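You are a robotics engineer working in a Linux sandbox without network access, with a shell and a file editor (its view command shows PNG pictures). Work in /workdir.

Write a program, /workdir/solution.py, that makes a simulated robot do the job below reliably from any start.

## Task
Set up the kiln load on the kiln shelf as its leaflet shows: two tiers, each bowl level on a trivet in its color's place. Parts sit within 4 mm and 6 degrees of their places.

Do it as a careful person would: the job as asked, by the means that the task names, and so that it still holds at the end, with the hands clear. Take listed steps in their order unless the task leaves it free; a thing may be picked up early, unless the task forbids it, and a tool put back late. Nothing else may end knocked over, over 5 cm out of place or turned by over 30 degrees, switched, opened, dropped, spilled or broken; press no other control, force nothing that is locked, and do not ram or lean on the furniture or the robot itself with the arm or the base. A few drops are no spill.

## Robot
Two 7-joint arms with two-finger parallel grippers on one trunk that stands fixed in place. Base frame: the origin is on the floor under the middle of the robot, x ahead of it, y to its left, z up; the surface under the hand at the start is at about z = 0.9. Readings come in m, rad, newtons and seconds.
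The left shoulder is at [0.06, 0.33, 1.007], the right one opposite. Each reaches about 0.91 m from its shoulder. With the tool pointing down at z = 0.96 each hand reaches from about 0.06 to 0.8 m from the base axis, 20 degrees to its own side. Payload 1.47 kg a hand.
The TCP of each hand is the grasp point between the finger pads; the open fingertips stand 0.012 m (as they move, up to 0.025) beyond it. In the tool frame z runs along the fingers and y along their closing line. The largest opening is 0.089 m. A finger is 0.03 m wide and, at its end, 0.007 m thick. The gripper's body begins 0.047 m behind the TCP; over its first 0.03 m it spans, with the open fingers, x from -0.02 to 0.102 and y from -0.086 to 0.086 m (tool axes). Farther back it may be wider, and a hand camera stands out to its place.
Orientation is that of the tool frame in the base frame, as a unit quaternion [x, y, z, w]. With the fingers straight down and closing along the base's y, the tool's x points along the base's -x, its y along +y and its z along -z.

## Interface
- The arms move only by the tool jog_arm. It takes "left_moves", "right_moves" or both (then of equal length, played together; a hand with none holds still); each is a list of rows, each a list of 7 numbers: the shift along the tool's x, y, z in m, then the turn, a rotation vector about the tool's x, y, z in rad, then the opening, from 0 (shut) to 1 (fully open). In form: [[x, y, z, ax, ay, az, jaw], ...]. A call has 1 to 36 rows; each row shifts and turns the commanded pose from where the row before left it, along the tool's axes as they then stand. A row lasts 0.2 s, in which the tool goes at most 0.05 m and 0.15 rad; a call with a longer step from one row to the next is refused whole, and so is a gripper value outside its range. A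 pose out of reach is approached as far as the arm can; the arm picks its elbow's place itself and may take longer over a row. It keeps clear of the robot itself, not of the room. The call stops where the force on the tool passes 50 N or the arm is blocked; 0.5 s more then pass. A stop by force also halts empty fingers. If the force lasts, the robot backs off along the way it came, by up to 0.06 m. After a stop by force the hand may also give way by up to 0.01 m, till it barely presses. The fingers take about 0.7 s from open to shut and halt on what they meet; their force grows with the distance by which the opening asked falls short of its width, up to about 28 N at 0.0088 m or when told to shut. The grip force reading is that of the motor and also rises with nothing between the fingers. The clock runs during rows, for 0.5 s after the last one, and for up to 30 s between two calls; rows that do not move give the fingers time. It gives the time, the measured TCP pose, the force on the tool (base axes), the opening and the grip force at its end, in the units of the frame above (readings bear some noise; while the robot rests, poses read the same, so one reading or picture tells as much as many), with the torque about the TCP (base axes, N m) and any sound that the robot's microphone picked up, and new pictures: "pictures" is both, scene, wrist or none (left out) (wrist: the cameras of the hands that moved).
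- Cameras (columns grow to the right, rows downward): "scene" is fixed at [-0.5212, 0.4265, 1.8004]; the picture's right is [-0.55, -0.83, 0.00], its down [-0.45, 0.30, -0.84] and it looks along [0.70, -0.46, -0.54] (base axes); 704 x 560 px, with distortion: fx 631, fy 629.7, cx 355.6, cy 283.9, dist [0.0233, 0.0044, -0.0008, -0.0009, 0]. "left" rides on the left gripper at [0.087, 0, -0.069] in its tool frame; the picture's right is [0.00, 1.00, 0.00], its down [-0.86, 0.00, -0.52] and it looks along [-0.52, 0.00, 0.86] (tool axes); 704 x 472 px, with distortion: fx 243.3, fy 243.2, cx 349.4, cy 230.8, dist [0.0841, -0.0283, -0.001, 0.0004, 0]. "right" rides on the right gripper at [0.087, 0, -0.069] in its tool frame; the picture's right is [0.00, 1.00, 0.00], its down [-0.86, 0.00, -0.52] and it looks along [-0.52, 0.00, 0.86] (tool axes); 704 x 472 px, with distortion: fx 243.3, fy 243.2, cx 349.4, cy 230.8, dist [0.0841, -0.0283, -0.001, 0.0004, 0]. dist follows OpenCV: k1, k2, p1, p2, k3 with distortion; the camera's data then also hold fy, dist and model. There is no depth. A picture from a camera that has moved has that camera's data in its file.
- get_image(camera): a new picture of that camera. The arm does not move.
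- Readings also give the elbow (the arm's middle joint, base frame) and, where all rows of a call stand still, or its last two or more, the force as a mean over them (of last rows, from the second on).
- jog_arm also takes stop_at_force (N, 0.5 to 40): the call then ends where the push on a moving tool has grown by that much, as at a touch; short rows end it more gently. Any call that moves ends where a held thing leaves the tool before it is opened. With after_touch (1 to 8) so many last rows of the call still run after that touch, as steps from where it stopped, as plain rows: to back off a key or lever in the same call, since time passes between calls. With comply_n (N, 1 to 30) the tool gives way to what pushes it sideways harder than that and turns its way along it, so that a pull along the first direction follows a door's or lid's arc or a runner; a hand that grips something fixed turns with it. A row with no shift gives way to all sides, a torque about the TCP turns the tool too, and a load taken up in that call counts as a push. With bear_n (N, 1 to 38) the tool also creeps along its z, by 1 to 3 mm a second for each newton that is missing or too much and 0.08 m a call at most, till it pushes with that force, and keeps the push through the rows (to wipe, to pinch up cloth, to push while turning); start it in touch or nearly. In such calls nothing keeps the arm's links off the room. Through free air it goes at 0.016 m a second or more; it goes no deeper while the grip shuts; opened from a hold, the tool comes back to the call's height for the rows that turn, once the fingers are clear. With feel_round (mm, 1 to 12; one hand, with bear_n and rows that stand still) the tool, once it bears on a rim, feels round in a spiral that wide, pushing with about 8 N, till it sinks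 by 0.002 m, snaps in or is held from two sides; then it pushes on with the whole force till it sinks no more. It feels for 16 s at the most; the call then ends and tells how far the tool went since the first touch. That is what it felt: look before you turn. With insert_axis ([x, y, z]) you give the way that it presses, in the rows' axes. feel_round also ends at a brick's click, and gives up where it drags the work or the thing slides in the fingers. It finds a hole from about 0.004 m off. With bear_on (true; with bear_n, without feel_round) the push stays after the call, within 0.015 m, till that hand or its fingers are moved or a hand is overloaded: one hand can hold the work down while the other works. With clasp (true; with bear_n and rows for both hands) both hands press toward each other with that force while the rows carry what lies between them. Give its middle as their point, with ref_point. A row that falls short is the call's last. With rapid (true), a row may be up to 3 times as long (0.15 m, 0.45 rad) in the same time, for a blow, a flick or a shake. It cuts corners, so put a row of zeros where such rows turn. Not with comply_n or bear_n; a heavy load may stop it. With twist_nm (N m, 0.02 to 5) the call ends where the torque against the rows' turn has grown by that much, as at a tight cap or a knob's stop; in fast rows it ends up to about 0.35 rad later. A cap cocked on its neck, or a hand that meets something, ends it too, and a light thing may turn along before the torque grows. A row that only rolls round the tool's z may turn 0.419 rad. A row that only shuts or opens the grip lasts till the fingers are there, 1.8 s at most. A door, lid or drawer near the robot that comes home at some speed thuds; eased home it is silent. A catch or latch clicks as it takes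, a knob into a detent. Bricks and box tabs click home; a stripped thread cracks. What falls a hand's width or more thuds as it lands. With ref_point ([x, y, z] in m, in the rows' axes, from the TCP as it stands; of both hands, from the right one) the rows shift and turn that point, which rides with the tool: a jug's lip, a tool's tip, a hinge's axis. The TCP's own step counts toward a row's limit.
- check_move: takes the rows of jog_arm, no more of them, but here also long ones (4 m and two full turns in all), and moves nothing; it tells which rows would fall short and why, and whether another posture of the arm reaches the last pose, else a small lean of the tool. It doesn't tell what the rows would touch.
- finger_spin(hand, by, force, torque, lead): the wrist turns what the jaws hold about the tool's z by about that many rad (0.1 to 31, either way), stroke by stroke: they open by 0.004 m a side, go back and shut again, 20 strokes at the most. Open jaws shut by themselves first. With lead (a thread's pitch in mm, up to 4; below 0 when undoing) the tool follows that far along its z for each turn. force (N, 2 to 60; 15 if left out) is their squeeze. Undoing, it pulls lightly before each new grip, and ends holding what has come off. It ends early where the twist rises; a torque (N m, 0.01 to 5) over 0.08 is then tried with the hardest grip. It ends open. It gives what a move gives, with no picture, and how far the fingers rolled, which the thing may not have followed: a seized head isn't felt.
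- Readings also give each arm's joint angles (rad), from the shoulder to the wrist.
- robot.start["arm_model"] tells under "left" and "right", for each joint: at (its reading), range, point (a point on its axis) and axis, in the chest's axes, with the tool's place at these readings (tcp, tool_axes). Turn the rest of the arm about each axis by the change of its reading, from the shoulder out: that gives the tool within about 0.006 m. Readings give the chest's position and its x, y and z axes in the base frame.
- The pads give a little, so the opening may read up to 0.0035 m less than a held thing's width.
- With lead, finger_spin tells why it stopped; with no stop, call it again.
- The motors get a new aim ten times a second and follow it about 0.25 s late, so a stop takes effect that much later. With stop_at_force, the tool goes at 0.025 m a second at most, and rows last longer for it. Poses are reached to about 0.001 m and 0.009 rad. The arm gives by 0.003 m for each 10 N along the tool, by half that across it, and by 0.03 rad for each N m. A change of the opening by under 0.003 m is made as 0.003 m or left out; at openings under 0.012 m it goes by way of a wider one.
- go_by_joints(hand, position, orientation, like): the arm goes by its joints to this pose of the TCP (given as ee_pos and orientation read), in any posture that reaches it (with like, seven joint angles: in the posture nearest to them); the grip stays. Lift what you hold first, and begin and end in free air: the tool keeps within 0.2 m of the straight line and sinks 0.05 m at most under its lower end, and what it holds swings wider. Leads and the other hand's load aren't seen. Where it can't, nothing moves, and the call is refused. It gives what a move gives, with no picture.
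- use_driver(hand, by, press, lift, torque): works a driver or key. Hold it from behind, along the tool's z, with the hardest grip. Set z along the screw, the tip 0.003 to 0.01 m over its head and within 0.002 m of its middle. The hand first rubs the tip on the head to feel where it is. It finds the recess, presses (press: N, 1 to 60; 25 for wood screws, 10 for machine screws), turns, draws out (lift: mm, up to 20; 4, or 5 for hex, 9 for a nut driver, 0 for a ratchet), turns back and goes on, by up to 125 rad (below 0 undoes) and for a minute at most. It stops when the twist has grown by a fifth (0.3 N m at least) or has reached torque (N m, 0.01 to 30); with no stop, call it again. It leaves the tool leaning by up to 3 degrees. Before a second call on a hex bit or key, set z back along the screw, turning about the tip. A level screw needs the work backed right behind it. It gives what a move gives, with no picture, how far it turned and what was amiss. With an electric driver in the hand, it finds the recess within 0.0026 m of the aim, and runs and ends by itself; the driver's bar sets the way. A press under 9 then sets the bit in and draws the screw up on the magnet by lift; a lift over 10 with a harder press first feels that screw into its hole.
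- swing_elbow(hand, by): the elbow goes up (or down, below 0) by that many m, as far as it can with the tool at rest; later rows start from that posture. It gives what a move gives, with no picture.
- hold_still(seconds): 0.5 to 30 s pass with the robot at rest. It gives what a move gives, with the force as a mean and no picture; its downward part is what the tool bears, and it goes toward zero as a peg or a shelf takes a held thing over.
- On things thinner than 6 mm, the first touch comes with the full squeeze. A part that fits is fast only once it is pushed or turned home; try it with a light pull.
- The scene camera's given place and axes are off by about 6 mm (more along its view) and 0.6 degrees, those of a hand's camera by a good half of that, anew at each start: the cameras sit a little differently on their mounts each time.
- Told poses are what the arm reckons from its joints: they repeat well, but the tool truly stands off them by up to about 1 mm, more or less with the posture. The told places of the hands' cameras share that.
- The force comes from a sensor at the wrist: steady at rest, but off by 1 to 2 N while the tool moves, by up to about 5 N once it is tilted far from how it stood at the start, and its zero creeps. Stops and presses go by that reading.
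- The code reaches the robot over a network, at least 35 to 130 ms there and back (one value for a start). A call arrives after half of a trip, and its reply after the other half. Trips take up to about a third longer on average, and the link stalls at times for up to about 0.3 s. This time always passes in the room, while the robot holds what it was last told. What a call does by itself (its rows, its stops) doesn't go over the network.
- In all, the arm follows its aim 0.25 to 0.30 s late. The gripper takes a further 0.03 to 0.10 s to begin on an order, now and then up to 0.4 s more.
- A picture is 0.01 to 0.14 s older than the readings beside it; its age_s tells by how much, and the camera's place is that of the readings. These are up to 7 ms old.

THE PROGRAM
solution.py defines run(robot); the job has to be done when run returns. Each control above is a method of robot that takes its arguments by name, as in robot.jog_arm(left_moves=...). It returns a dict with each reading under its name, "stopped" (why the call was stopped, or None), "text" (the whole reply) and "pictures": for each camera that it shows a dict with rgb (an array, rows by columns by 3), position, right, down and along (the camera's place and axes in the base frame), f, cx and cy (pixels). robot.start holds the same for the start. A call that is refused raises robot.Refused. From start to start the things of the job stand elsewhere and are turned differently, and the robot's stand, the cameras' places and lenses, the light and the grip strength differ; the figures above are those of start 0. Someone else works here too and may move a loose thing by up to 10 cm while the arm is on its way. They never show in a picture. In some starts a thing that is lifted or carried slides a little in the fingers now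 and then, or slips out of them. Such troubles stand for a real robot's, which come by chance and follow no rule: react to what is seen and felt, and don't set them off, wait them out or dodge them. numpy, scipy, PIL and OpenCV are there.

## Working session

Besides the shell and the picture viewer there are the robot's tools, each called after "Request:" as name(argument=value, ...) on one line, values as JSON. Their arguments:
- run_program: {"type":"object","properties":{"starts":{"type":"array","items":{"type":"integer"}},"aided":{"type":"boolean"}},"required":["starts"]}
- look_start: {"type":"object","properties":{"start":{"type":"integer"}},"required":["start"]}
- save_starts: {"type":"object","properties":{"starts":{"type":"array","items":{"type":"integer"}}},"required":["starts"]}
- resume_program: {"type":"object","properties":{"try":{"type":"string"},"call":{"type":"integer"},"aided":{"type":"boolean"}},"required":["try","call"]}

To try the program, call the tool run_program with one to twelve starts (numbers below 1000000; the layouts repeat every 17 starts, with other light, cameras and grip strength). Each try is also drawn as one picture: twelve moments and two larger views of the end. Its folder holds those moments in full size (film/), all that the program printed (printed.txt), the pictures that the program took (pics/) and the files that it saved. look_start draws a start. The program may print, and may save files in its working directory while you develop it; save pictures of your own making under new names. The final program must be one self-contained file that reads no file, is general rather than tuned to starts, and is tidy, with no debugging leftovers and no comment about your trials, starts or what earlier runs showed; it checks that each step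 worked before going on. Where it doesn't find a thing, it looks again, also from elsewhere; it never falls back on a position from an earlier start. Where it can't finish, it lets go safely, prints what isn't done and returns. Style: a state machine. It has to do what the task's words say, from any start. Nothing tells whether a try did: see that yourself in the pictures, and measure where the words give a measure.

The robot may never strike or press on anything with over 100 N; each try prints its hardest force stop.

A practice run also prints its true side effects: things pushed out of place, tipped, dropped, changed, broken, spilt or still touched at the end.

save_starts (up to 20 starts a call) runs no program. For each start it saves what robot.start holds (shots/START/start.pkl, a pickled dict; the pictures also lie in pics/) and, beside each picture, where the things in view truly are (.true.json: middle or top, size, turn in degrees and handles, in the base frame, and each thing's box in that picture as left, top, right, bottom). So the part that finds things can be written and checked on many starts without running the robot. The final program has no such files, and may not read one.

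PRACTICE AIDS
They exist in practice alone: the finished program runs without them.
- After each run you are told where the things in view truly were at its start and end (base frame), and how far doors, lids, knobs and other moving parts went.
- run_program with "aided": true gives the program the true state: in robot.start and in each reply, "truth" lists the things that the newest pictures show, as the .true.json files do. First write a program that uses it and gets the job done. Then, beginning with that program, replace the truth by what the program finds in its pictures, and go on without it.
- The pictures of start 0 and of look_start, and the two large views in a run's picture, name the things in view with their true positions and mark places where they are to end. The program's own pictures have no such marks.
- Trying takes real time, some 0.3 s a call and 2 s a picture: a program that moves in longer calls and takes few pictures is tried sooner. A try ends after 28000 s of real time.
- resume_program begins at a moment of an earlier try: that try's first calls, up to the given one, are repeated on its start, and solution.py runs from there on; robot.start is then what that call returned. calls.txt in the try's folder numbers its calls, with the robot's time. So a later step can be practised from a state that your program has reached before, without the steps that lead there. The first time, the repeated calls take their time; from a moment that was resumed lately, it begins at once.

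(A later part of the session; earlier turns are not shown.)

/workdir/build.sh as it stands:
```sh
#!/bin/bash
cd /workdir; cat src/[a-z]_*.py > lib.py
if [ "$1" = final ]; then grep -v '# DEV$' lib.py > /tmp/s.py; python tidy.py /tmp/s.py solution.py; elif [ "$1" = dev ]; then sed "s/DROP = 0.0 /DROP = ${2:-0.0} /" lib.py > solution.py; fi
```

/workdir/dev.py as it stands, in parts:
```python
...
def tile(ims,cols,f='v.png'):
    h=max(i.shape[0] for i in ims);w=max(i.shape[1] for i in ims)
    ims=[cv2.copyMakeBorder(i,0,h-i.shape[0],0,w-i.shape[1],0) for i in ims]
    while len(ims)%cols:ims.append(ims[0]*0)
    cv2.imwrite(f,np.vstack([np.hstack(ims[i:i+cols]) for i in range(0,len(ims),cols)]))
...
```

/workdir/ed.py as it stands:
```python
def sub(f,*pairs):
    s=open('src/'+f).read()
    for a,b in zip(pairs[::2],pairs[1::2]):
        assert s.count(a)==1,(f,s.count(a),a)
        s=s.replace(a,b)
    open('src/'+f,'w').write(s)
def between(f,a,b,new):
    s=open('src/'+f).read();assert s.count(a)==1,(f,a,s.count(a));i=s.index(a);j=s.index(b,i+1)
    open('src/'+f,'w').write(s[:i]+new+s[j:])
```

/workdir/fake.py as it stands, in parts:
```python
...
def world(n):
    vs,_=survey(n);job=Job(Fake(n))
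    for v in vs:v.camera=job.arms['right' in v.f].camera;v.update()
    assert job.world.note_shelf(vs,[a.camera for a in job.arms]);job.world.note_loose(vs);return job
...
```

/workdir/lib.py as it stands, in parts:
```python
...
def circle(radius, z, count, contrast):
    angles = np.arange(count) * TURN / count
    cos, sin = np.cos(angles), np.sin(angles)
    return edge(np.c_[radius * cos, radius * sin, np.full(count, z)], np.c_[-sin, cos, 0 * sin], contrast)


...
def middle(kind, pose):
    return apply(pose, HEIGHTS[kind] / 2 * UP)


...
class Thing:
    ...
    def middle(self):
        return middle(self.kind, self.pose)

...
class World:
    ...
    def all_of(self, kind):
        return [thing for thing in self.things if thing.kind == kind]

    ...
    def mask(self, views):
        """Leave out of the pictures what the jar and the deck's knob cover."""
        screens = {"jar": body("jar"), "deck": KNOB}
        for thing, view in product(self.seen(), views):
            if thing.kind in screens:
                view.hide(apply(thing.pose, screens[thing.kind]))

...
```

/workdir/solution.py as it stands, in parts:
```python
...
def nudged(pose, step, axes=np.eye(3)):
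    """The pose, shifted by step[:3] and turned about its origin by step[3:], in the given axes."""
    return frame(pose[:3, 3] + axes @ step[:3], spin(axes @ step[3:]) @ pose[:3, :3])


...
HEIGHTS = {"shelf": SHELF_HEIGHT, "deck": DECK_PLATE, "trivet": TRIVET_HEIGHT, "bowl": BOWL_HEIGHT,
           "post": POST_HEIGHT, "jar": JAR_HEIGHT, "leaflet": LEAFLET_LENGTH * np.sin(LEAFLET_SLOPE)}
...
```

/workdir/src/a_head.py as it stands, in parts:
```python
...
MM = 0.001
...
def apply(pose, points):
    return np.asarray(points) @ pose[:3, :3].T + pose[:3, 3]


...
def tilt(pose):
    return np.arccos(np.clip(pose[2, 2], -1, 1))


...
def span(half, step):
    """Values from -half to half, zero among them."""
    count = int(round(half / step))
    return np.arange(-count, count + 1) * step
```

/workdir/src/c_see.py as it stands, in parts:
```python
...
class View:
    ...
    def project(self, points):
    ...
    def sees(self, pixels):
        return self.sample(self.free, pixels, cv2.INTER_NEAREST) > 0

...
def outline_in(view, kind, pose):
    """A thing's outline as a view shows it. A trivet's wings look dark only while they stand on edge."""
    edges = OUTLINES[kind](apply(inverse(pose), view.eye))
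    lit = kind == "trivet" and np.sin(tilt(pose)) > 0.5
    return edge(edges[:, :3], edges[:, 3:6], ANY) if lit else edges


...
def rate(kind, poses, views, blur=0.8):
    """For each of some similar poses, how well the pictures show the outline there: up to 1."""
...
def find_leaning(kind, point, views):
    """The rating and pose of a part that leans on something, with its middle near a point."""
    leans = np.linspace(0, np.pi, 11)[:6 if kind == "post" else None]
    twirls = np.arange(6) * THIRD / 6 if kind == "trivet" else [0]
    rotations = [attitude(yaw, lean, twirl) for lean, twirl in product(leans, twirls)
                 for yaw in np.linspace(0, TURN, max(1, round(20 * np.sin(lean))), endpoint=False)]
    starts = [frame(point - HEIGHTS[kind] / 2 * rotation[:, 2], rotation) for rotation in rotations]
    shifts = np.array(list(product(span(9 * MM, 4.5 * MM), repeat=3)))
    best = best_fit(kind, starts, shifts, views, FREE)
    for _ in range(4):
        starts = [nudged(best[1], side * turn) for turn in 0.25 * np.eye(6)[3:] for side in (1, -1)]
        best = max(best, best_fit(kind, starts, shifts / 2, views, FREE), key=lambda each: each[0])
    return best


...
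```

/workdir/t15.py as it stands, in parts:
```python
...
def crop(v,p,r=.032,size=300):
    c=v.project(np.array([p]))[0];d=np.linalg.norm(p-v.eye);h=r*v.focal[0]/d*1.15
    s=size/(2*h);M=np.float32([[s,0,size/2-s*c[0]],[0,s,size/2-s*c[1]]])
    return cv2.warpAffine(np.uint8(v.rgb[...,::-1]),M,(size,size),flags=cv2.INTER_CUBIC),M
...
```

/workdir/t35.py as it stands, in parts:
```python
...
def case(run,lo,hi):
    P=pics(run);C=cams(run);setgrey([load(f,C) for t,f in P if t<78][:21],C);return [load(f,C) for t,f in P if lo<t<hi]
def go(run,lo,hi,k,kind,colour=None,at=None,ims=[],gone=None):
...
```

```bash
cd /workdir && sed -n 1,360p src/g_job.py
```

```text
# ------------------------------------------------------------------------------------------------
# What is known about the counter
# ------------------------------------------------------------------------------------------------

COUNTER = (0.2, 0.86, -0.82, 0.52)
SURE_RATING = 0.72
SHIFT_ALLOWED, TURN_ALLOWED = 3 * MM, 0.07


class World:
    """The things where they were last seen, and the spots of the counter that take a part."""

    def __init__(self):
        self.things, self.spots = [], []

    def all_of(self, kind):
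        return [thing for thing in self.things if thing.kind == kind]

    def the(self, kind):
        return self.all_of(kind)[0]

    def parts(self):
        return [thing for thing in self.things if thing.kind in COUNTS]

    def seen(self, but=None):
        return [thing for thing in self.things if thing is not but and not thing.lost]

    def strays(self):
        return [part for part in self.seen() if part.kind in COUNTS and part.stray]

    def missing(self):
        """The things that are lost, but for those that a stray may hide."""
        return [thing for thing in self.things if thing.lost and all(
            np.linalg.norm((stray.middle - thing.middle)[:2]) > 0.035 for stray in self.strays())]

    def open_places(self):
        filled = [thing.place for thing in self.things]
        return [place for place in PLAN if place not in filled]

    def goal_of(self, place):
        return self.the(place.base).pose @ place.pose

    def shift(self, base, pose):
        """Note a new pose of a thing; what is placed on it goes along."""
        change = pose @ inverse(base.pose)
        base.pose = pose
        for thing in self.things:
            if thing.place and thing.place.base == base.kind:
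                self.shift(thing, change @ thing.pose)
        return change

    def fills(self, part, place, share=1.0):
        """Whether a part stands level in a place, within a share of the error that is allowed."""
        off = inverse(self.goal_of(place)) @ part.pose
        turned = abs(wrap(heading(off), PERIODS[part.kind])) if part.kind in PERIODS else 0
        return (part.upright and np.hypot(*off[:2, 3]) < share * SHIFT_ALLOWED and abs(off[2, 3]) < SHIFT_ALLOWED
                and turned < share * TURN_ALLOWED)

    def over(self, thing):
        """The decks and bowls that lie over a thing."""
        reach = {"deck": 1.3 * DECK_HALF, "bowl": 12 * MM * (thing.kind == "trivet")}
        return [part for part in self.seen(but=thing) if part.kind in reach
                and part.middle[2] > thing.middle[2] + 4 * MM
                and np.linalg.norm((part.middle - thing.middle)[:2]) < reach[part.kind]]

    def vacate(self, part):
        """Note that a part has to move, and with it all that is placed on it or over it."""
        part.place = None
        for other in self.parts():
            if other.place and (other.place.base == part.kind or other in self.over(part)):
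                self.vacate(other)

    def floor_at(self, point, but):
        flat = Obstacles((thing for thing in self.seen(but) if thing.kind not in RESTS), broader=0.03)
        return TABLE + flat.lift(np.array([[*point[:2], TABLE]]), 0)

    def is_free(self, kind, pose):
        """Whether a thing could stand on the counter at a pose without being inside another."""
        return Obstacles(self.seen()).clearance(apply(pose, 0.4 * body(kind))) > 0

    def could_be(self, thing, pose, views):
        """Whether a pose that the pictures suggest for a lost thing is possible."""
        centre, points = middle(thing.kind, pose), apply(pose, body(thing.kind))
        twins = [other for other in self.seen(but=thing) if other.kind == thing.kind]
        floor, low = self.floor_at(centre, but=thing), points[:, 2].min()
        at_rest = min(abs(tilt(pose) - abs(lean)) for lean in RESTS.get(thing.kind, [0])) < LEANING
        borne = (at_rest and low < floor + 3 * MM) or Obstacles(self.seen(but=thing)).clearance(points) < 3 * MM
        showing = views_of(thing.kind, pose, views)
        colour = "white" if thing.kind == "post" else thing.colour
        return (borne and centre[2] > floor + 3 * MM and low > TABLE - 3 * MM and len(showing) > 1
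                and all(np.linalg.norm(twin.middle - centre) > 17 * MM for twin in twins)
                and (colour is None or colour_of(thing.kind, pose, showing) == colour))

    def mask(self, views):
        """Leave out of the pictures what the jar and the deck's knob cover."""
        screens = {"jar": body("jar"), "deck": KNOB}
        for thing, view in product(self.seen(), views):
            if thing.kind in screens:
                view.hide(apply(thing.pose, screens[thing.kind]))

    def note_shelf(self, views, cameras):
        """Find the shelf, and learn from it how the cameras sit."""
        guesses = candidates(PATTERNS["shelf"], views, COUNTER, TABLE, 1)
        showing = views_of("shelf", guesses[0], views, most=len(views)) if guesses else []
        if not showing:
            return False
        _, pose = refine("shelf", calibrate(guesses[0], showing, cameras), showing)
        pose = calibrate(pose, showing, cameras)
        if rate("shelf", [pose], showing)[0] < LEAST_RATING["shelf"]:
            return False
        counter = np.array(list(product(np.arange(0.36, 0.8, 0.02), np.arange(-0.7, 0.4, 0.02), [TABLE])))
        for camera in cameras:
            camera.grey = np.median(np.vstack([tints(view, counter[view.covers(counter)]) for view in views
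                                               if view.camera is camera and view.covers(counter).any()]), 0)
        for view in views:
            view.update()
        self.things.append(Thing("shelf", pose))
        return True

    def note_loose(self, views):
        """Add the things on the counter that are not known yet, and the spots between them."""
        if not self.all_of("leaflet") and (pose := find_leaflet(views)) is not None:
            self.things.append(Thing("leaflet", pose))
        for kind, count in {"jar": 1, **COUNTS}.items():
            if len(self.all_of(kind)) == count:
                continue
            self.mask(views)
            for pose in find(kind, views, COUNTER, TABLE, 2 * count + 2, LEAST_RATING[kind]):
                colour = colour_of(kind, pose, views_of(kind, pose, views)) if kind == "bowl" else None
                if kind == "bowl" and colour in [thing.colour for thing in self.things]:
                    continue
                if len(self.all_of(kind)) < count and self.is_free(kind, pose):
                    self.things.append(Thing(kind, pose, colour))
                    self.spots += [pose[:3, 3]] * (kind in COUNTS)
        if self.spots:
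            low, high = np.min(self.spots, 0) - 0.06, np.max(self.spots, 0) + 0.06
            self.spots += bare_spots(views, (low[0], high[0], low[1], high[1]))

    def review(self, views, spot):
        """Measure the things round a spot anew, and note those that are gone."""
        for thing in sorted(self.seen(), key=lambda thing: thing.pose[2, 3]):
            if thing.kind not in CLOSE_RATING or self.over(thing):
                continue
            showing = views_of(thing.kind, thing.pose, views)
            if len(showing) > 2 and np.linalg.norm((thing.middle - spot)[:2]) < 0.14:
                rating, pose = measure(thing.kind, thing.pose, showing)
                thing.lost = rating < CLOSE_RATING[thing.kind]
                print('   review', thing.kind, thing.colour or '', '%.2f' % rating, fmt(inverse(thing.pose) @ pose), 'off ' + fmt(inverse(self.goal_of(thing.place)) @ pose) if thing.place else '', 'LOST' * int(thing.lost), file=LOG)  # DEV
                if not thing.lost:
                    self.shift(thing, pose)

    def hints(self, thing, views, area, floor, height, most):
        """Points at a height over a floor where the pictures may show a lost part that has fallen."""
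        twins = [other.middle - 0.01 * UP for other in self.seen(but=thing) if other.kind == thing.kind]
        for pattern in FALLEN_PATTERNS[thing.kind]:
            points = (guess[:3, 3] for guess in candidates(pattern, views, area, floor + height, 40))
            yield from islice((point for point in points
                               if band(self.floor_at(point, but=thing) - floor, -4 * MM, 4 * MM + height)
                               and len(views_of(thing.kind, frame(point), views)) > 1
                               and all(np.linalg.norm(twin - point) > 0.015 for twin in twins)), most)

    def sightings(self, thing, views, area):
        """Rounds of ratings and poses for a lost thing: upright, fallen, leaning, and on top of a part."""
        kind, others = thing.kind, self.seen(but=thing)
        floors = [TABLE] + [base.pose[2, 3] + HEIGHTS[base.kind] for base in others
                            if base.kind in ("shelf", "deck") and kind in RESTS]
        own = [self.goal_of(thing.place)[2, 3]] if thing.place else []
        found = [measure(kind, pose, showing) for floor in floors + own
                 for pose in find(kind, views, area, floor, 8, 0.7 * LEAST_RATING[kind])
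                 if (showing := views_of(kind, pose, views))]
        if kind not in RESTS:
            yield found
            return

        def showing(point):
            return views_of(kind, frame(point), views, most=4)

        def leaning_at(points):
            return [find_leaning(kind, point + 11 * MM * UP, showing(point)) for point in points
                    if len(showing(point)) > 1]

        yield found + [find_resting(kind, point, floor, showing(point)) for floor in floors
                       for point in self.hints(thing, views, area, floor, 0, 6)]
        for height in (5 * MM, 18 * MM):
            yield leaning_at(point for floor in floors for point in self.hints(thing, views, area, floor, height, 4)
                             if Obstacles(others).clearance(point[None]) < 0.028)
        tops = [part.middle + 5 * MM * UP for part in others if part.kind in ("bowl", "trivet") and not self.over(part)]
        yield leaning_at(sorted(tops, key=lambda top: np.linalg.norm((top - thing.middle)[:2]))[:4])

    def guesses(self, thing, views, area):
        """Ratings and possible poses for a lost thing, the best first."""
        possible, penalty = [], 0.0
        for found in self.sightings(thing, views, area):
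            for rating, pose in found: print('     hyp', thing.kind, '%.2f' % rating, np.round(middle(thing.kind, pose), 3), 'tilt %.0f' % np.degrees(tilt(pose)), self.could_be(thing, pose, views), file=LOG) if rating > .5 else 0  # DEV
            possible += [(rating - penalty, pose) for rating, pose in found
                         if rating > 0.75 * CLOSE_RATING[thing.kind] and self.could_be(thing, pose, views)]
            if any(rating > SURE_RATING for rating, _ in possible):
                break
            penalty = 0.04
        return sorted(possible, key=lambda each: -each[0])

    def relocate(self, thing, views, spot):
        """Seek a lost thing in pictures from close round a spot."""
        guesses = self.guesses(thing, views, (spot[0] - 0.2, spot[0] + 0.2, spot[1] - 0.2, spot[1] + 0.2))
        if guesses and guesses[0][0] > CLOSE_RATING[thing.kind]:
            _, pose = measure(thing.kind, guesses[0][1], views_of(thing.kind, guesses[0][1], views))
            if thing.kind == "post" and pose[2, 2] < 0:
                pose = pose @ frame(POST_HEIGHT * UP, attitude(0, np.pi))
            print('   found', thing.kind, thing.colour or '', '%.2f' % guesses[0][0], np.round(middle(thing.kind, pose), 3), 'tilt %.0f' % np.degrees(tilt(pose)), 'from', np.round(thing.middle, 3), file=LOG)  # DEV
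            thing.lost = False
            self.shift(thing, pose)

    def free_spots(self, part):
        """The best spots to set a part down, as pairs of cost and point."""
        shape = body("deck") if part.kind == "deck" else np.vstack([circle(r, 0, 12, ANY)[:, :3] for r in (0.01, 0.03)])
        others, shelf = Obstacles(self.seen(but=part)), self.the("shelf").middle
        costs = [(2 * shortfall(others.clearance(spot + shape), 8 * MM, 0.03) + 3 * np.linalg.norm(spot - part.middle)
                  + 4 * np.linalg.norm(spot - shelf), spot) for spot in self.spots]
        best = []
        for cost, spot in sorted(costs, key=lambda each: each[0]):
            if cost < np.inf and len(best) < 20 and all(np.linalg.norm(spot - other) > 0.05 for _, other in best):
                best.append((cost, spot))
        return best


# ------------------------------------------------------------------------------------------------
# The job
# ------------------------------------------------------------------------------------------------

SURVEY_HEIGHT = 1.12
LEFTWARD, RIGHTWARD = np.pi / 2, -np.pi / 2
# Stops of each hand: x, y, yaw and pitch.
SURVEY_STOPS = {
    "left": [(0.55, 0.30, LEFTWARD, 0), (0.40, 0.37, LEFTWARD, 0), (0.40, 0.17, LEFTWARD, 0),
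             (0.40, -0.03, LEFTWARD, 0), (0.46, 0.05, 3.0, -0.35), (0.53, 0.0, RIGHTWARD, 0),
             (0.55, 0.18, RIGHTWARD, 0), (0.55, 0.37, RIGHTWARD, 0), (0.31, 0.13, RIGHTWARD, 0),
             (0.30, 0.33, RIGHTWARD, 0)],
    "right": [(0.48, -0.72, LEFTWARD, 0), (0.54, -0.62, LEFTWARD, 0), (0.58, -0.47, LEFTWARD, 0),
              (0.59, -0.32, LEFTWARD, 0), (0.57, -0.17, LEFTWARD, 0), (0.43, -0.08, 3.3, -0.3),
              (0.46, -0.05, 0, 0.3), (0.38, -0.03, RIGHTWARD, 0), (0.46, -0.20, RIGHTWARD, 0),
              (0.52, -0.37, RIGHTWARD, 0), (0.52, -0.54, RIGHTWARD, 0)]}
SURVEY_OFFSETS = ((0, 0, 0), (-0.06, 0.06, 0), (-0.03, -0.04, -0.03))
# Where to feel for a hole that a part has missed, along and across the fingers' pads.
PROBES = MM * np.array([(0, 0), (1.4, 0), (-1.4, 0), (0.7, 1.2), (-0.7, -1.2), (0.7, -1.2), (-0.7, 1.2), (3, 0), (-3, 0)])
SEATED = 2 * MM
MOST_TRIES = 16


class State(Enum):
    SURVEY = auto()      # find every thing
    CHOOSE = auto()      # plan the next transfer
    APPROACH = auto()    # stop over the part and look
    GRASP = auto()
    CARRY = auto()       # stop over the goal and look
    SET_DOWN = auto()
    CHECK = auto()       # look at the part from above
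    INSPECT = auto()     # look at a spot from all sides
    SEARCH = auto()      # look all over the counter for what is lost
    RECOVER = auto()     # get the hand clear after a move that was stopped
    FINISH = auto()
    END = auto()


class Job:
    def __init__(self, robot):
        self.robot = robot
        self.arms = [Arm(robot, "left"), Arm(robot, "right")]
        self.world = World()
        self.tries = dict.fromkeys(PLAN, 0)
        self.task = None        # the transfer under way
        self.held = None        # the part's pose in the tool frame, while it is held
        self.spot = None        # where to inspect
        self.inspected = False  # whether the load was inspected since a part was last set down
        self.leads = []         # the spots still to inspect for a lost thing
        self.ruled_out = []     # the spots that were inspected for it in vain
        self.troubles = self.searches = 0

    def run(self):
        state = State.SURVEY
        while state is not State.END:
            try:
                state = getattr(self, state.name.lower())()
            except (Stopped, self.robot.Refused) as trouble:
                print(f"Trouble in {state.name}: {str(trouble).splitlines()[0][:80]}")
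                self.note(f"STOP {state.name.lower()}: {str(trouble)[:150]}")  # DEV
                self.troubles += 1
                given_up = State.END if state is State.FINISH else State.FINISH
                state = given_up if state is State.FINISH or self.troubles > 3 * MOST_TRIES else State.RECOVER

    def note(self, *what):  # DEV
        print('%5.0f' % max(arm.reply['t'] for arm in self.arms), *what, file=LOG)  # DEV

    def true(self, arm, kind, pose):  # DEV
        ts = [t for t in arm.reply.get('truth') or [] if t['name'].split()[-1] == kind]  # DEV
        if not ts: return ''  # DEV
        t = min(ts, key=lambda t: np.linalg.norm(np.array(t['centre']) - middle(kind, pose)))  # DEV
        y = np.radians(t['yaw'] + 90); p = np.array(t['centre'])  # DEV
        if np.linalg.norm(p - middle(kind, pose)) > .03 or tilt(pose) > .3: return 'T' + str([t['centre'], t['tilt']])  # DEV
        if kind == 'trivet': p[:2] -= .0063 * np.array([np.cos(y), np.sin(y)])  # DEV
        p[2] = t['foot_top_z'][0]; return 'T<%.1f %.1f %.1f|%.1f t%d>' % (*(MM ** -1 * pose[:3, :3].T @ (p - pose[:3, 3])), np.degrees(wrap(y - heading(pose), PERIODS.get(kind, TURN))), t['tilt'])  # DEV

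    # -- moving and looking ----------------------------------------------------------------------

    def way(self, arm, start, end, opening, part=None, held=None):
        """A route for the hand, and for the part that it holds. An empty hand stays above all parts."""
        points = hand_points(opening)
        if part is None:
            return route(arm, start, end, points, Obstacles(self.world.things), POST_HEIGHT)
        points = np.vstack([points, apply(held, body(part.kind))])
        return route(arm, start, end, points, Obstacles(self.world.seen(but=part)), LOW_CLUTTER)

    def go(self, arm, end, opening=None):
        carrying = self.held is not None and self.task.arm is arm
        width = round(max(arm.opening, opening or 0), 3)
        poses = self.way(arm, arm.aim, end, width, *((self.task.part, self.held) if carrying else ()))
        if poses is None:
            raise Stopped("there is no clear way")
        if carrying and self.task.place and self.tries[self.task.place] == 1 and RNG.random() < DROP * (self.task.part.kind != 'deck'):  # DEV
            rows = arm.rows_to(poses, .03); k = RNG.integers(4, max(5, len(rows) - 1)); rows = rows[:k + 2]  # DEV
            for r in rows[k:]: r[6] = min(1, self.task.jaws.approach / FULL_OPENING + .2)  # DEV
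            arm.jog(rows, arm.aim); arm.aim = arm.pose; raise Stopped('forced drop')  # DEV
        arm.move(poses, opening, pace=0.03 if carrying else 0.045)

    def parking(self, arm, twist):
        spot = level(0.3, 0.52 * arm.sign, 1.14)
        return frame(spot[:3, 3], pointing(arm.azimuth(spot) + np.pi + twist))

    def park(self, arm):
        pose = self.parking(arm, np.clip(arm.twist(arm.aim), -1.5, 1.5))
        self.go(arm, pose)
        if np.abs(arm.joints[[2, 4]]).max() > 0.25:
            arm.unwind(pose)
        arm.parked = True

    def make_room(self, arm):
        for other in self.arms:
            if other is not arm and not other.parked:
                self.park(other)

    def travel(self, arm, end, opening=None):
        """Go clear of everything to a pose; the other arm makes room first."""
        self.make_room(arm)
        self.go(arm, end, opening)

    def pictures_from(self, arm, poses):
        """Pictures from those of the poses that the hand can get to."""
        views = []
        for pose in poses:
            self.make_room(arm)
            way = self.way(arm, arm.aim, pose, FULL_OPENING)
            if way and arm.can_follow(way):
                arm.move(way, FULL_OPENING)
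                views.append(arm.look())
        self.world.mask(views)
        return views

    def tour(self, offset):
        """Pictures of the whole counter from both hands."""
```

```bash
cd /workdir && sed -n 361,700p src/g_job.py; cat tidy.py; cat t35.py; cat t39.py
```

```text
        return [view for arm in self.arms for view in self.pictures_from(
            arm, [frame(np.add((x, y, SURVEY_HEIGHT), offset), pointing(yaw, pitch))
                  for x, y, yaw, pitch in SURVEY_STOPS[arm.side]])]

    def circuit(self, arm, spot):
        """Poses from which the hand's camera sees a spot from four sides, and what they cost."""
        obstacles, poses, total = Obstacles(self.world.things), [], 0.5 * arm.parked
        inward = unit(np.r_[arm.shoulder[:2] - spot[:2], 0])
        for twist in np.array([2.35, 0.8, -0.8, -2.35]) * np.copysign(1, arm.twist(arm.aim)):
            rotation = pointing(arm.azimuth(frame(spot)) + np.pi + twist)
            position = np.r_[spot[:2], max(1.05, spot[2] + 0.12)] + 0.025 * rotation[:, 0]
            options = [(step / 0.04 + pose_cost(arm, pose, hand_points(FULL_OPENING), obstacles), pose)
                       for step in np.arange(7) * 0.04 for pose in [frame(position + step * inward, rotation)]]
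            cost, pose = min(options, key=lambda option: option[0])
            poses += [pose] * int(cost < np.inf)
            total += min(cost, 10)
        return total, poses

    def follow_base(self, place, view):
        """Measure the shelf or deck anew; gives how that moves it, or None where it is not there."""
        base = self.world.the(place.base)
        pose = fit(base.kind, base.pose, [view], (MM, MM, 1e-6, 1e-6, 1e-6, 0.005), reaches=(4, 3, 2, 1.5))
        rating = rate(base.kind, [pose], [view])[0]
        self.note('  base', base.kind, '%.2f' % rating, fmt(inverse(base.pose) @ pose), self.true(self.task.arm, base.kind, pose))  # DEV
        return self.world.shift(base, pose) if rating > 0.6 * LEAST_RATING[base.kind] else None

    # -- planning --------------------------------------------------------------------------------

    def first_workable(self, options):
        """The cheapest of the transfers that has clear routes and that the robot can reach."""
        for task in sorted(options, key=lambda option: option.cost)[:60]:
            arm, opening = task.arm, task.jaws.approach
            pick, put = task.source @ task.grip, task.goal @ task.grip
            there = self.way(arm, arm.aim, raised(pick, HOVER), opening)
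            back = there and self.way(arm, pick, raised(put, HOVER), opening, task.part, inverse(task.grip))
            if not back:
                continue
            self.make_room(arm)
            if arm.can_follow(there + [pick] + back + [put]):
                return task
            if not arm.parked:
                self.park(arm)
                return self.first_workable(options)
        return None

    def to_place(self, parts, place):
        goal = self.world.goal_of(place)
        goals = [(0, like_poses(place.kind, goal, seat=goal))]
        return self.first_workable([task for part in parts
                                    for task in transfers(self.arms, self.world.things, part, goals, place)])

    def to_counter(self, part):
        """A transfer to a free spot that leaves a part as nearly upright as one grasp can."""
        kind, things, spots = part.kind, self.world.things, self.world.free_spots(part)
        yaws = [heading(part.pose)] if kind == "deck" else ALL_ROUND
        for better, lean in zip((None, *RIGHTING[kind]), RIGHTING[kind]):
            goals = [(cost, [resting(kind, attitude(yaw, lean), *spot[:2], TABLE) for yaw in yaws])
                     for cost, spot in spots]
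            if goals and lean and lean in RESTS[kind]:
                goals = sorted(halfway_goals(self.arms, things, part, goals, better), key=lambda goal: goal[0])
            if goals and (task := self.first_workable(list(transfers(self.arms, things, part, goals, None)))):
                return task
        return None

    def plans(self, place, fitting):
        """Transfers that lead to filling a place, the most direct first; None for one that is not possible."""
        strays = self.world.strays()
        wanted = [max(strays, key=lambda part: part.middle[2])] if strays else fitting
        if len(strays) < 2 and not any(thing.lost for thing in self.world.things):
            yield self.to_place([part for part in wanted if part in fitting], place)
        yield from map(self.to_counter, wanted)
        gaps = {part: Obstacles([part]).clearance(apply(wanted[0].pose, body(wanted[0].kind)))
                for part in self.world.parts() if part is not wanted[0] and not self.world.over(part)}
        yield from (self.to_counter(part) for part in sorted(gaps, key=gaps.get)
                    if gaps[part] < 0.03 and part.kind != "deck")

    # -- states ----------------------------------------------------------------------------------

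    def survey(self):
        world, views = self.world, []
        for arm in reversed(self.arms):
            arm.unwind(self.parking(arm, arm.sign * -1.5))
            arm.parked = True
        for offset in SURVEY_OFFSETS:
            views += self.tour(offset)
            if world.things or world.note_shelf(views, [arm.camera for arm in self.arms]):
                world.note_loose(views)
            self.note(len(views), 'views', len(world.spots), 'spots', len(world.things), 'things', [np.round(arm.camera.mount * 1000, 1).tolist() for arm in self.arms])  # DEV
            if len(world.things) == len(PLAN) + 3:
                break
        return State.CHOOSE if world.things else State.FINISH

    def choose(self):
        world, self.task = self.world, None
        if missing := world.missing():
            return self.doubt(missing[0])
        place = next(iter(world.open_places()), None)
        if (place is None or place.kind == "deck") and not self.inspected:
            self.spot, self.inspected = world.the("shelf" if place else "deck").middle, True
            return State.INSPECT
        if place is None or self.tries[place] == MOST_TRIES:
            return State.FINISH
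        self.tries[place] += 1
        fitting = [part for part in world.all_of(place.kind) if part.place is None and part.colour == place.colour]
        if not fitting:
            return State.SEARCH
        self.task = next(filter(None, self.plans(place, fitting)), None)
        if self.task is None:
            print(f"There is no way to bring the {place.name} to its place.")
            return State.FINISH
        t = self.task; pitch = lambda T: np.arcsin((T[:3, 2] @ [np.cos(tool_yaw(T)), np.sin(tool_yaw(T)), 0]))  # DEV
        self.note(place.name if t.place else 'ASIDE %s %s tilt %.0f>%.0f' % (t.part.kind, np.round(t.goal[:2, 3], 2), np.degrees(tilt(t.source)), np.degrees(tilt(t.goal))), t.arm.side, 'cost %.1f' % t.cost, np.round(t.source[:2, 3], 3), 'pitch %.2f %.2f' % (pitch(t.source @ t.grip), pitch(t.goal @ t.grip)))  # DEV
        return State.APPROACH

    def doubt(self, thing):
        """A thing is not where it should be: look round there."""
        thing.lost, self.spot = True, thing.middle
        return State.INSPECT

    def approach(self):
        task, part = self.task, self.task.part
        self.travel(task.arm, raised(task.source @ task.grip, HOVER), task.jaws.approach)
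        view = task.arm.look()
        rating, pose = sight(part.kind, task.source, [view])
        self.note('  hover %.2f' % rating, fmt(inverse(task.source) @ pose), self.true(task.arm, part.kind, pose))  # DEV
        if (rating < 0.8 * LEAST_RATING[part.kind] or apart(pose, task.source) > 5 * MM
                or (part.colour and colour_of(part.kind, pose, [view]) not in (part.colour, None))):
            part.misses.append(task.source @ task.grip)
            return self.doubt(part)
        part.pose = task.source = pose
        return State.GRASP

    def grasp(self):
        """Go down by feel, shut the fingers and note how the part lies between them."""
        task, arm, kind = self.task, self.task.arm, self.task.part.kind
        tool = task.source @ task.grip
        self.world.vacate(task.part)
        task.part.misses.append(tool)
        arm.move([arm.true_to(raised(tool, HOVER - 8 * MM))])
        if arm.feel(arm.true_to(tool), force=6, pace=5 * MM) and arm.pose[2, 3] > tool[2, 3] + 2 * MM:
            raise Stopped("the fingers met something")
        arm.grip(0.0)
        if not band(arm.opening, task.jaws.least, task.jaws.most):
            raise Stopped(f"the fingers shut to {arm.opening / MM:.1f} mm")
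        task.part.misses.clear()
        if kind == "bowl":
            # The fingers hide its sides, but they have also centred it.
            self.held = inverse(arm.pose) @ task.source
            self.held[1, 3] = inverse(task.grip)[1, 3]
            view = arm.look()  # DEV
        else:
            view = arm.look()
            self.held = inverse(arm.pose) @ fit(kind, task.source, [view], ON_SUPPORT, reaches=(5, 3, 2, 1))
        self.note('  shut %.1f' % (arm.opening / MM), '%.2f' % rate(kind, [arm.pose @ self.held], [view])[0], fmt(task.grip @ self.held), self.true(arm, kind, arm.pose @ self.held))  # DEV
        return State.CARRY

    def note_slide(self, view):
        """Make sure that the part is still in the hand, and note where."""
        kind = self.task.part.kind
        if not self.holding():
            raise Stopped(f"the {kind} has slipped out")
        before = view.tool @ self.held  # DEV
        self.held = inverse(view.tool) @ sight_held(kind, view.tool @ self.held, view)
        self.note('  held %.1f' % (self.task.arm.opening / MM), '%.2f' % rate(kind, [view.tool @ self.held], [view])[0], fmt(inverse(before) @ view.tool @ self.held), self.true(self.task.arm, kind, view.tool @ self.held))  # DEV

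    def holding(self):
        return self.held is not None and band(self.task.arm.opening, self.task.jaws.least, self.task.jaws.most)

    def carry(self):
        """Bring the part over its goal, then measure both the goal and the part in the hand."""
        task, arm, kind = self.task, self.task.arm, self.task.part.kind
        self.travel(arm, raised(task.goal @ inverse(self.held), 0.025))
        view = arm.look()
        self.note_slide(view)
        if task.place and kind != "deck":
            change = self.follow_base(task.place, view)
            if change is None:
                self.world.the(task.place.base).lost = True
                raise Stopped(f"the {task.place.base} is not where it was")
            task.goal = change @ task.goal
        return State.SET_DOWN

    def lower(self, probe):
        """Lower the part, a little beside its goal, till it touches; tells how high over the goal it is then."""
        task, arm = self.task, self.task.arm
        tool = task.goal @ inverse(self.held)
        tool[:2, 3] += level(yaw=tool_yaw(tool))[:2, :2] @ probe
        if probe.any():
            arm.move([raised(arm.aim, 4 * MM)])
        for height in (0.012, 0.012) if probe.any() else (0.02, 0.013, 0.012):
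            arm.move([arm.true_to(raised(tool, height))], pace=0.01)
        touched = arm.feel(arm.true_to(raised(tool, -10 * MM)), force=3, pace=0.8 * MM)
        self.note('  touch', touched, fmt(inverse(task.goal) @ arm.pose @ self.held), arm.reply[arm.side + '_wrist_force'], self.true(arm, task.part.kind, task.goal))  # DEV
        if arm.pose[2, 3] > tool[2, 3] + SEATED or not self.holding():
            self.note_slide(arm.look())
        return (arm.pose @ self.held)[2, 3] - task.goal[2, 3]

    def set_down(self):
        """Lower the part by touch and let go. A post or the deck first has to sink home."""
        task, kind = self.task, self.task.part.kind
        if task.place and kind in ("post", "deck"):
            if not any(abs(self.lower(probe)) < SEATED for probe in PROBES):
                raise Stopped(f"the {kind} does not sink home")
            as_planned = True
        else:
            as_planned = -SEATED < self.lower(PROBES[0]) < 3 * SEATED
        self.let_go()
        if task.place and as_planned:
            return State.CHECK
        task.part.place, self.spot = task.place, task.part.middle
        return State.INSPECT

    def let_go(self):
        task, arm = self.task, self.task.arm
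        task.part.pose, self.held, self.inspected = task.goal, None, False
        arm.grip(task.jaws.release)
        arm.move([raised(arm.aim, HOVER)], pace=0.015)

    def check(self):
        task, part = self.task, self.task.part
        view = task.arm.look()
        if part.kind != "deck" and (change := self.follow_base(task.place, view)) is not None:
            task.goal = change @ task.goal
        rating, part.pose = sight(part.kind, task.goal, [view])
        self.note('  check %.2f' % rating, fmt(inverse(task.goal) @ part.pose), self.true(task.arm, part.kind, part.pose))  # DEV
        part.place, self.spot = task.place, part.middle
        good = rating > 0.9 * LEAST_RATING[part.kind] and self.world.fills(part, task.place, share=0.8)
        return State.CHOOSE if good else State.INSPECT

    def inspect(self):
        world, spot, self.task = self.world, self.spot, None
        (_, poses), arm = min(((self.circuit(arm, spot), arm) for arm in self.arms), key=lambda each: each[0][0])
        views = self.pictures_from(arm, poses)
        self.note('INSPECT', np.round(spot, 3), arm.side, len(views))  # DEV
        for t in world.things:  # DEV
            if t.lost: self.note('  truth', [(x['name'].split()[-1], x['centre'], x['tilt']) for x in arm.reply.get('truth') or [] if x['name'].split()[-1] == t.kind and np.linalg.norm(np.array(x['centre']) - t.middle) < .16])  # DEV
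        import pickle; pickle.dump((world.things, spot, [a.camera.__dict__ for a in self.arms], [(v.told, v.tool, v.opening, v.focal, v.centre, v.dist, np.uint8(v.rgb)) for v in views], arm.side), open('insp%03d.pkl' % arm.reply['t'], 'wb')) if any(t.lost for t in world.things) and 0 else 0  # DEV
        sought = world.missing()
        world.review(views, spot)
        for thing in dict.fromkeys(sought + world.things):
            if thing in world.missing():
                world.relocate(thing, views, spot)
        if world.missing():
            self.ruled_out.append(spot)
            return State.SEARCH
        self.searches, self.leads, self.ruled_out = 0, [], []
        for part in world.parts():
            if part.place and not world.fills(part, part.place):
                self.note('  VACATE', part.place.name)  # DEV
                world.vacate(part)
        return State.CHOOSE

    def search(self):
        world = self.world
        if self.leads:
            self.spot = self.leads.pop(0)
            return State.INSPECT
        if self.searches == len(SURVEY_OFFSETS):
            print("A thing that the job needs is not to be found.")
            return State.FINISH
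        views = self.tour(SURVEY_OFFSETS[self.searches])
        self.searches += 1
        self.note('SEARCH')  # DEV
        lost = next(iter(world.missing()), None)
        if lost is None:
            world.note_loose(views)
            return State.CHOOSE
        for _, pose in world.guesses(lost, views, COUNTER):
            spot = middle(lost.kind, pose)
            if len(self.leads) < 2 and all(np.linalg.norm(spot - other) > 0.04 for other in self.ruled_out + self.leads):
                self.leads.append(spot)
        return State.SEARCH

    def recover(self):
        """Take a part that is still held back to where it was; else get the hand clear and look round."""
        task = self.task
        if task is None:
            for arm in self.arms:
                if not arm.parked:
                    arm.move([raised(arm.aim, 0.02)])
                    self.park(arm)
            return State.CHOOSE if self.world.things else State.SURVEY
        arm, part = task.arm, task.part
        self.note('  recover', np.round(arm.pose[:3, 3], 3), arm.opening)  # DEV
        if self.holding():
            task.setbacks += 1
            task.goal, task.place = task.source, None
            return State.CARRY if task.setbacks < 5 else State.FINISH
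        if self.held is not None:
            x, y, _ = middle(part.kind, arm.pose @ self.held)
            part.pose = resting(part.kind, level(yaw=heading(part.pose))[:3, :3], x, y, self.world.floor_at((x, y), part))
        self.task = self.held = None
        part.lost, self.spot = True, part.middle
        arm.grip(task.jaws.approach)
        arm.move([raised(arm.aim, HOVER)], pace=0.015)
        return State.INSPECT

    def finish(self):
        """Set down what is held, get the hands clear and tell what is left."""
        left = [place.name for place in self.world.open_places()]
        print("Not done: " + ", ".join(left) if left else "The kiln load is set up.")
        if self.holding():
            arm = self.task.arm
            drop = lowest(self.task.part.kind, arm.pose @ self.held) - TABLE + 5 * MM
            arm.feel(raised(arm.aim, -drop), force=3, pace=2 * MM)
            self.let_go()
        for arm in self.arms:
            if not arm.parked:
                self.park(arm)
        return State.END


def fmt(T):  # DEV
    return '[%.1f %.1f %.1f|%.1f %.1f %.1f]' % (*(T[:3, 3] / MM), *np.degrees(Rotation.from_matrix(T[:3, :3]).as_rotvec()))  # DEV


def run(robot):
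    global RNG; RNG = np.random.default_rng(int(np.sum(robot.start['pictures']['left']['rgb'][::7, ::7], dtype=int)) + int(DROP * 1000))  # DEV
    Job(robot).run()
import re,sys,ast
s=open(sys.argv[1]).read()
s=re.sub(r'\n{4,}','\n\n\n',s)
s=re.sub(r'\n\n\n+(    \S)',r'\n\n\1',s)
s=re.sub(r'\n+(# -{90,}\n# [^\n]*\n# -{90,})',r'\n\n\n\1',s)
s=s.rstrip()+'\n'
open(sys.argv[2],'w').write(s)
tree=ast.parse(s)
names=set()
for n in ast.walk(tree):
    if isinstance(n,(ast.FunctionDef,ast.ClassDef)):names.add(n.name)
    elif isinstance(n,ast.Name) and isinstance(n.ctx,ast.Store):names.add(n.id)
    elif isinstance(n,ast.alias):names.add(n.asname or n.name)
    elif isinstance(n,ast.Attribute) and isinstance(n.ctx,ast.Store):names.add(n.attr)
print('used once:',sorted(n for n in names if len(re.findall(r'\b%s\b'%n,s))<2))
for i,l in enumerate(s.split('\n'),1):
    if len(l)>120:print('long',i,len(l),l[:60])
    if re.search(r'LOG|DEV|fmt\(|\.note\(|truth|RNG|DROP',l):print('dev',i,l)
print(len(s.split('\n')),'lines')
from t25 import *
from t31 import mk,prefill
def case(run,lo,hi):
    P=pics(run);C=cams(run);setgrey([load(f,C) for t,f in P if t<78][:21],C);return [load(f,C) for t,f in P if lo<t<hi]
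def go(run,lo,hi,k,kind,colour=None,at=None,ims=[],gone=None):
    vs=case(run,lo,hi);spot=np.mean([v.eye for v in vs],0);n=int(run.split('start')[1])
    job=mk(n);w=job.world
    if n==13:w.things.append(Thing('trivet',level(.3,.5,.9)))
    prefill(job,k)
    th=Thing(kind,level(*(at or spot[:2]),.9),colour,lost=True);w.things=[t for t in w.things if colour is None or t.colour!=colour]+[th]
    if k>12:w.the('deck').pose=sight('deck',w.the('deck').pose,vs)[1]
    w.mask(vs);t=time.time();g=w.guesses(th,vs,(spot[0]-.2,spot[0]+.2,spot[1]-.2,spot[1]+.2))
    print(run,'%.1fs'%(time.time()-t),[(round(float(r),2),np.round(middle(kind,p),3).tolist(),round(np.degrees(tilt(p)))) for r,p in g[:4]])
    w.relocate(th,vs,spot);print(th.lost,np.round(th.middle,4),np.degrees(tilt(th.pose)));p=th.pose
    for v in vs:
        im,M=crop(v,th.middle,.035,360);ed=outline_in(v,kind,p)
        if len(ed):
          px=v.project(apply(p,ed[:,:3]))
          for q,s in zip(px,v.sees(px)):cv2.circle(im,tuple(np.int32(M@np.r_[q,1])),2,(255,0,0) if s else (0,0,255),-1)
        cv2.putText(im,'%.2f n%d'%(rate(kind,[p],[v])[0],len(ed)),(3,15),0,.5,(0,0,255),1);ims.append(im)
    return ims,job,th
if __name__=='__main__':
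    go('018_start13',725,747,13,'trivet');go('018_start13',845,863,13,'trivet')
    tile(go('018_start8',347,363,6,'bowl','green')[0],4)
from t35 import *
go('019_start16',1037,1053,16,'bowl','orange',(.629,-.325))
go('019_start14',124,143,1,'trivet',None,(.395,-.098))
go('018_start8',347,363,6,'bowl','green',(.383,.038))
tile(go('019_start11',620,637,11,'post',None,(.39,-.255))[0],4)
```

```bash
cd /workdir && cat > t40.py <<'E'
from t35 import *
ims,job,th=go('019_start11',620,637,11,'post',None,(.39,-.255))
vs=case('019_start11',620,637)
job.world.mask(vs)
pt=np.array([.407,-.233,.943])
for dz in (0,):
    t=time.time();r,p=find_leaning('post',pt,vs);print(r,middle('post',p),np.degrees(tilt(p)),time.time()-t)
print([(b.colour,np.round(b.middle,3)) for b in job.world.all_of('bowl') if b.place])
ims=[]
for v in vs:
    im,M=crop(v,pt,.045,360);ed=outline_in(v,'post',p)
    px=v.project(apply(p,ed[:,:3]))
    for q,s in zip(px,v.sees(px)):cv2.circle(im,tuple(np.int32(M@np.r_[q,1])),2,(255,0,0) if s else (0,0,255),-1)
    cv2.putText(im,'%.2f'%rate('post',[p],[v])[0],(3,15),0,.5,(0,0,255),1);ims.append(im)
tile(ims,4)
E
./build.sh; python t40.py
```

```text
019_start11 7.3s [(0.56, [0.425, -0.225, 0.941], 63), (0.54, [0.527, -0.376, 0.929], 37), (0.49, [0.39, -0.273, 0.911], 90)]
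True [ 0.39   -0.255   0.9275] 0.0
0.8082343829614309 [ 0.4072 -0.2323  0.9435] 64.70306904219147 1.183835744857788
[('blue', array([ 0.42 , -0.228,  0.929])), ('green', array([ 0.42 , -0.162,  0.929])), ('red', array([ 0.486, -0.161,  0.929])), ('yellow', array([ 0.486, -0.227,  0.929]))]
```

View /workdir/v.png

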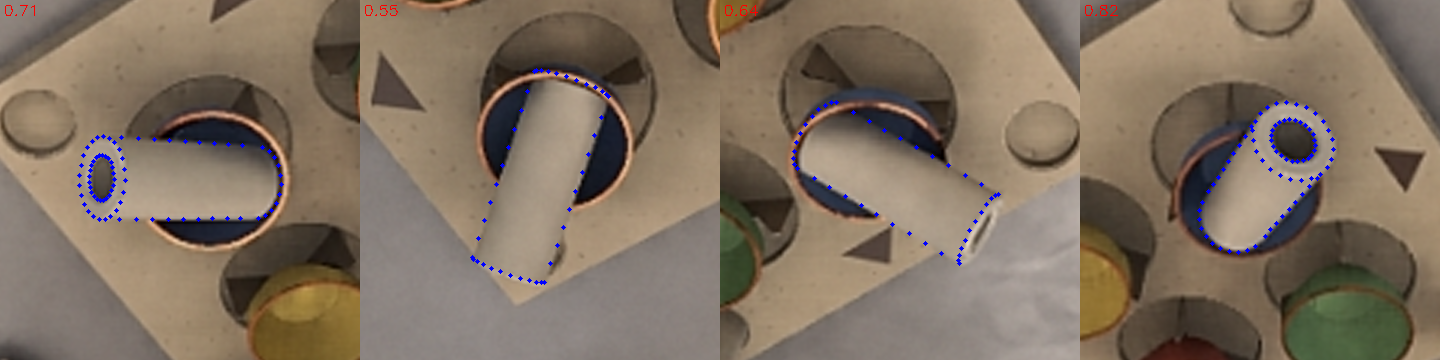

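```bash
cd /workdir && python - <<'E'
from ed import *
sub('src/c_see.py','''        starts = [nudged(best[1], side * turn) for turn in 0.25 * np.eye(6)[3:] for side in (1, -1)]
''','''        steps = np.diag([0, 0, HEIGHTS[kind] / 3, 0.25, 0.25, 0.25])[2:]
        starts = [nudged(best[1], side * step, best[1][:3, :3]) for step in steps for side in (1, -1)]
''')
E
./build.sh; python t39.py; python - <<'E'
import os;os.chdir('/workdir')
E
python t35.py; cp solution.py /tmp/sol_old.py; ./build.sh final
```

```text
019_start16 3.4s [(0.87, [0.699, -0.396, 0.91], 180), (0.52, [0.472, -0.266, 0.91], 0)]
False [ 0.6989 -0.3961  0.9103] 179.99999914622634
019_start14 8.5s [(0.91, [0.297, -0.08, 0.91], 180)]
False [ 0.2972 -0.08    0.9101] 179.99999914622634
018_start8 12.1s [(0.84, [0.387, 0.05, 0.929], 56), (0.64, [0.388, 0.056, 0.924], 5), (0.63, [0.388, 0.054, 0.921], 0), (0.6, [0.382, 0.046, 0.921], 0)]
False [0.3871 0.0497 0.9291] 56.021869382625184
019_start11 7.1s [(0.56, [0.425, -0.225, 0.941], 63), (0.54, [0.527, -0.376, 0.929], 37), (0.49, [0.39, -0.273, 0.911], 90)]
True [ 0.39   -0.255   0.9275] 0.0
018_start13 7.5s [(0.88, [0.432, -0.1, 0.979], 8)]
False [ 0.4323 -0.1003  0.9786] 8.196579816010704
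018_start13 6.6s [(0.85, [0.432, -0.101, 0.979], 10), (0.81, [0.528, 0.094, 0.91], 0), (0.81, [0.528, 0.094, 0.91], 0), (0.81, [0.528, 0.094, 0.91], 0)]
False [ 0.4322 -0.1005  0.9786] 10.01835633240728
018_start8 13.8s [(0.84, [0.387, 0.05, 0.929], 56), (0.64, [0.388, 0.056, 0.924], 5), (0.63, [0.388, 0.054, 0.921], 0), (0.6, [0.382, 0.046, 0.921], 0)]
False [0.3871 0.0497 0.9291] 56.021869382625184
used once: ['carry', 'check', 'choose', 'finish', 'recover', 'set_down', 'survey', 'touched']
long 1549 122 PROBES = MM * np.array([(0, 0), (1.4, 0), (-1.4, 0), (0.7, 1
long 1899 121             if len(self.leads) < 2 and all(np.linalg.norm(sp
long 1919 122             part.pose = resting(part.kind, level(yaw=heading
1943 linesTraceback (most recent call last):
  File "<stdin>", line 2, in <module>
  File "/workdir/ed.py", line 2, in sub
    s=open('src/'+f).read()
      ~~~~^^^^^^^^^^
FileNotFoundError: [Errno 2] No such file or directory: 'src/src/c_see.py'
```

```bash
cd /workdir && cat ed.py && python - <<'E'
from ed import *
sub('c_see.py','''        starts = [nudged(best[1], side * turn) for turn in 0.25 * np.eye(6)[3:] for side in (1, -1)]
''','''        steps = np.diag([0, 0, HEIGHTS[kind] / 3, 0.25, 0.25, 0.25])[2:]
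        starts = [nudged(best[1], side * step, best[1][:3, :3]) for step in steps for side in (1, -1)]
''')
E
./build.sh; python t39.py; python t35.py
```

```text
def sub(f,*pairs):
    s=open('src/'+f).read()
    for a,b in zip(pairs[::2],pairs[1::2]):
        assert s.count(a)==1,(f,s.count(a),a)
        s=s.replace(a,b)
    open('src/'+f,'w').write(s)
def between(f,a,b,new):
    s=open('src/'+f).read();assert s.count(a)==1,(f,a,s.count(a));i=s.index(a);j=s.index(b,i+1)
    open('src/'+f,'w').write(s[:i]+new+s[j:])
019_start16 3.4s [(0.87, [0.699, -0.396, 0.91], 180), (0.52, [0.472, -0.266, 0.91], 0)]
False [ 0.6989 -0.3961  0.9103] 179.99999914622634
019_start14 8.7s [(0.91, [0.297, -0.08, 0.91], 180)]
False [ 0.2972 -0.08    0.9101] 179.99999914622634
018_start8 15.0s [(0.76, [0.385, 0.047, 0.932], 67), (0.64, [0.388, 0.056, 0.924], 5), (0.63, [0.388, 0.054, 0.921], 0), (0.6, [0.382, 0.046, 0.921], 0)]
False [0.3861 0.0472 0.9323] 66.55353589349187
019_start11 7.7s [(0.56, [0.425, -0.225, 0.941], 63), (0.49, [0.39, -0.273, 0.911], 90)]
True [ 0.39   -0.255   0.9275] 0.0
018_start13 8.4s [(0.88, [0.432, -0.1, 0.979], 8)]
False [ 0.4323 -0.1003  0.9786] 8.196579816010704
018_start13 7.2s [(0.85, [0.432, -0.101, 0.979], 10), (0.81, [0.528, 0.094, 0.91], 0), (0.81, [0.528, 0.094, 0.91], 0), (0.81, [0.528, 0.094, 0.91], 0)]
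False [ 0.4322 -0.1005  0.9786] 10.01835633240728
018_start8 15.3s [(0.76, [0.385, 0.047, 0.932], 67), (0.64, [0.388, 0.056, 0.924], 5), (0.63, [0.388, 0.054, 0.921], 0), (0.6, [0.382, 0.046, 0.921], 0)]
False [0.3861 0.0472 0.9323] 66.55353589349187
```

```bash
cd /workdir && python - <<'E'
from ed import *
sub('c_see.py','''        steps = np.diag([0, 0, HEIGHTS[kind] / 3, 0.25, 0.25, 0.25])[2:]
        starts = [nudged(best[1], side * step, best[1][:3, :3]) for step in steps for side in (1, -1)]
''','''        starts = [nudged(best[1], side * turn) for turn in 0.25 * np.eye(6)[3:] for side in (1, -1)]
''','''product(span(9 * MM, 4.5 * MM), repeat=3)''','''product(span((18 if kind == "post" else 9) * MM, 4.5 * MM), repeat=3)''')
E
./build.sh; python t39.py
```

```text
019_start16 3.3s [(0.87, [0.699, -0.396, 0.91], 180), (0.52, [0.472, -0.266, 0.91], 0)]
False [ 0.6989 -0.3961  0.9103] 179.99999914622634
019_start14 8.0s [(0.91, [0.297, -0.08, 0.91], 180)]
False [ 0.2972 -0.08    0.9101] 179.99999914622634
018_start8 13.9s [(0.84, [0.387, 0.05, 0.929], 56), (0.64, [0.388, 0.056, 0.924], 5), (0.63, [0.388, 0.054, 0.921], 0), (0.6, [0.382, 0.046, 0.921], 0)]
False [0.3871 0.0497 0.9291] 56.021869382625184
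019_start11 15.3s [(0.56, [0.425, -0.225, 0.941], 63), (0.49, [0.39, -0.273, 0.911], 90), (0.49, [0.406, -0.184, 0.926], 71)]
True [ 0.39   -0.255   0.9275] 0.0
```

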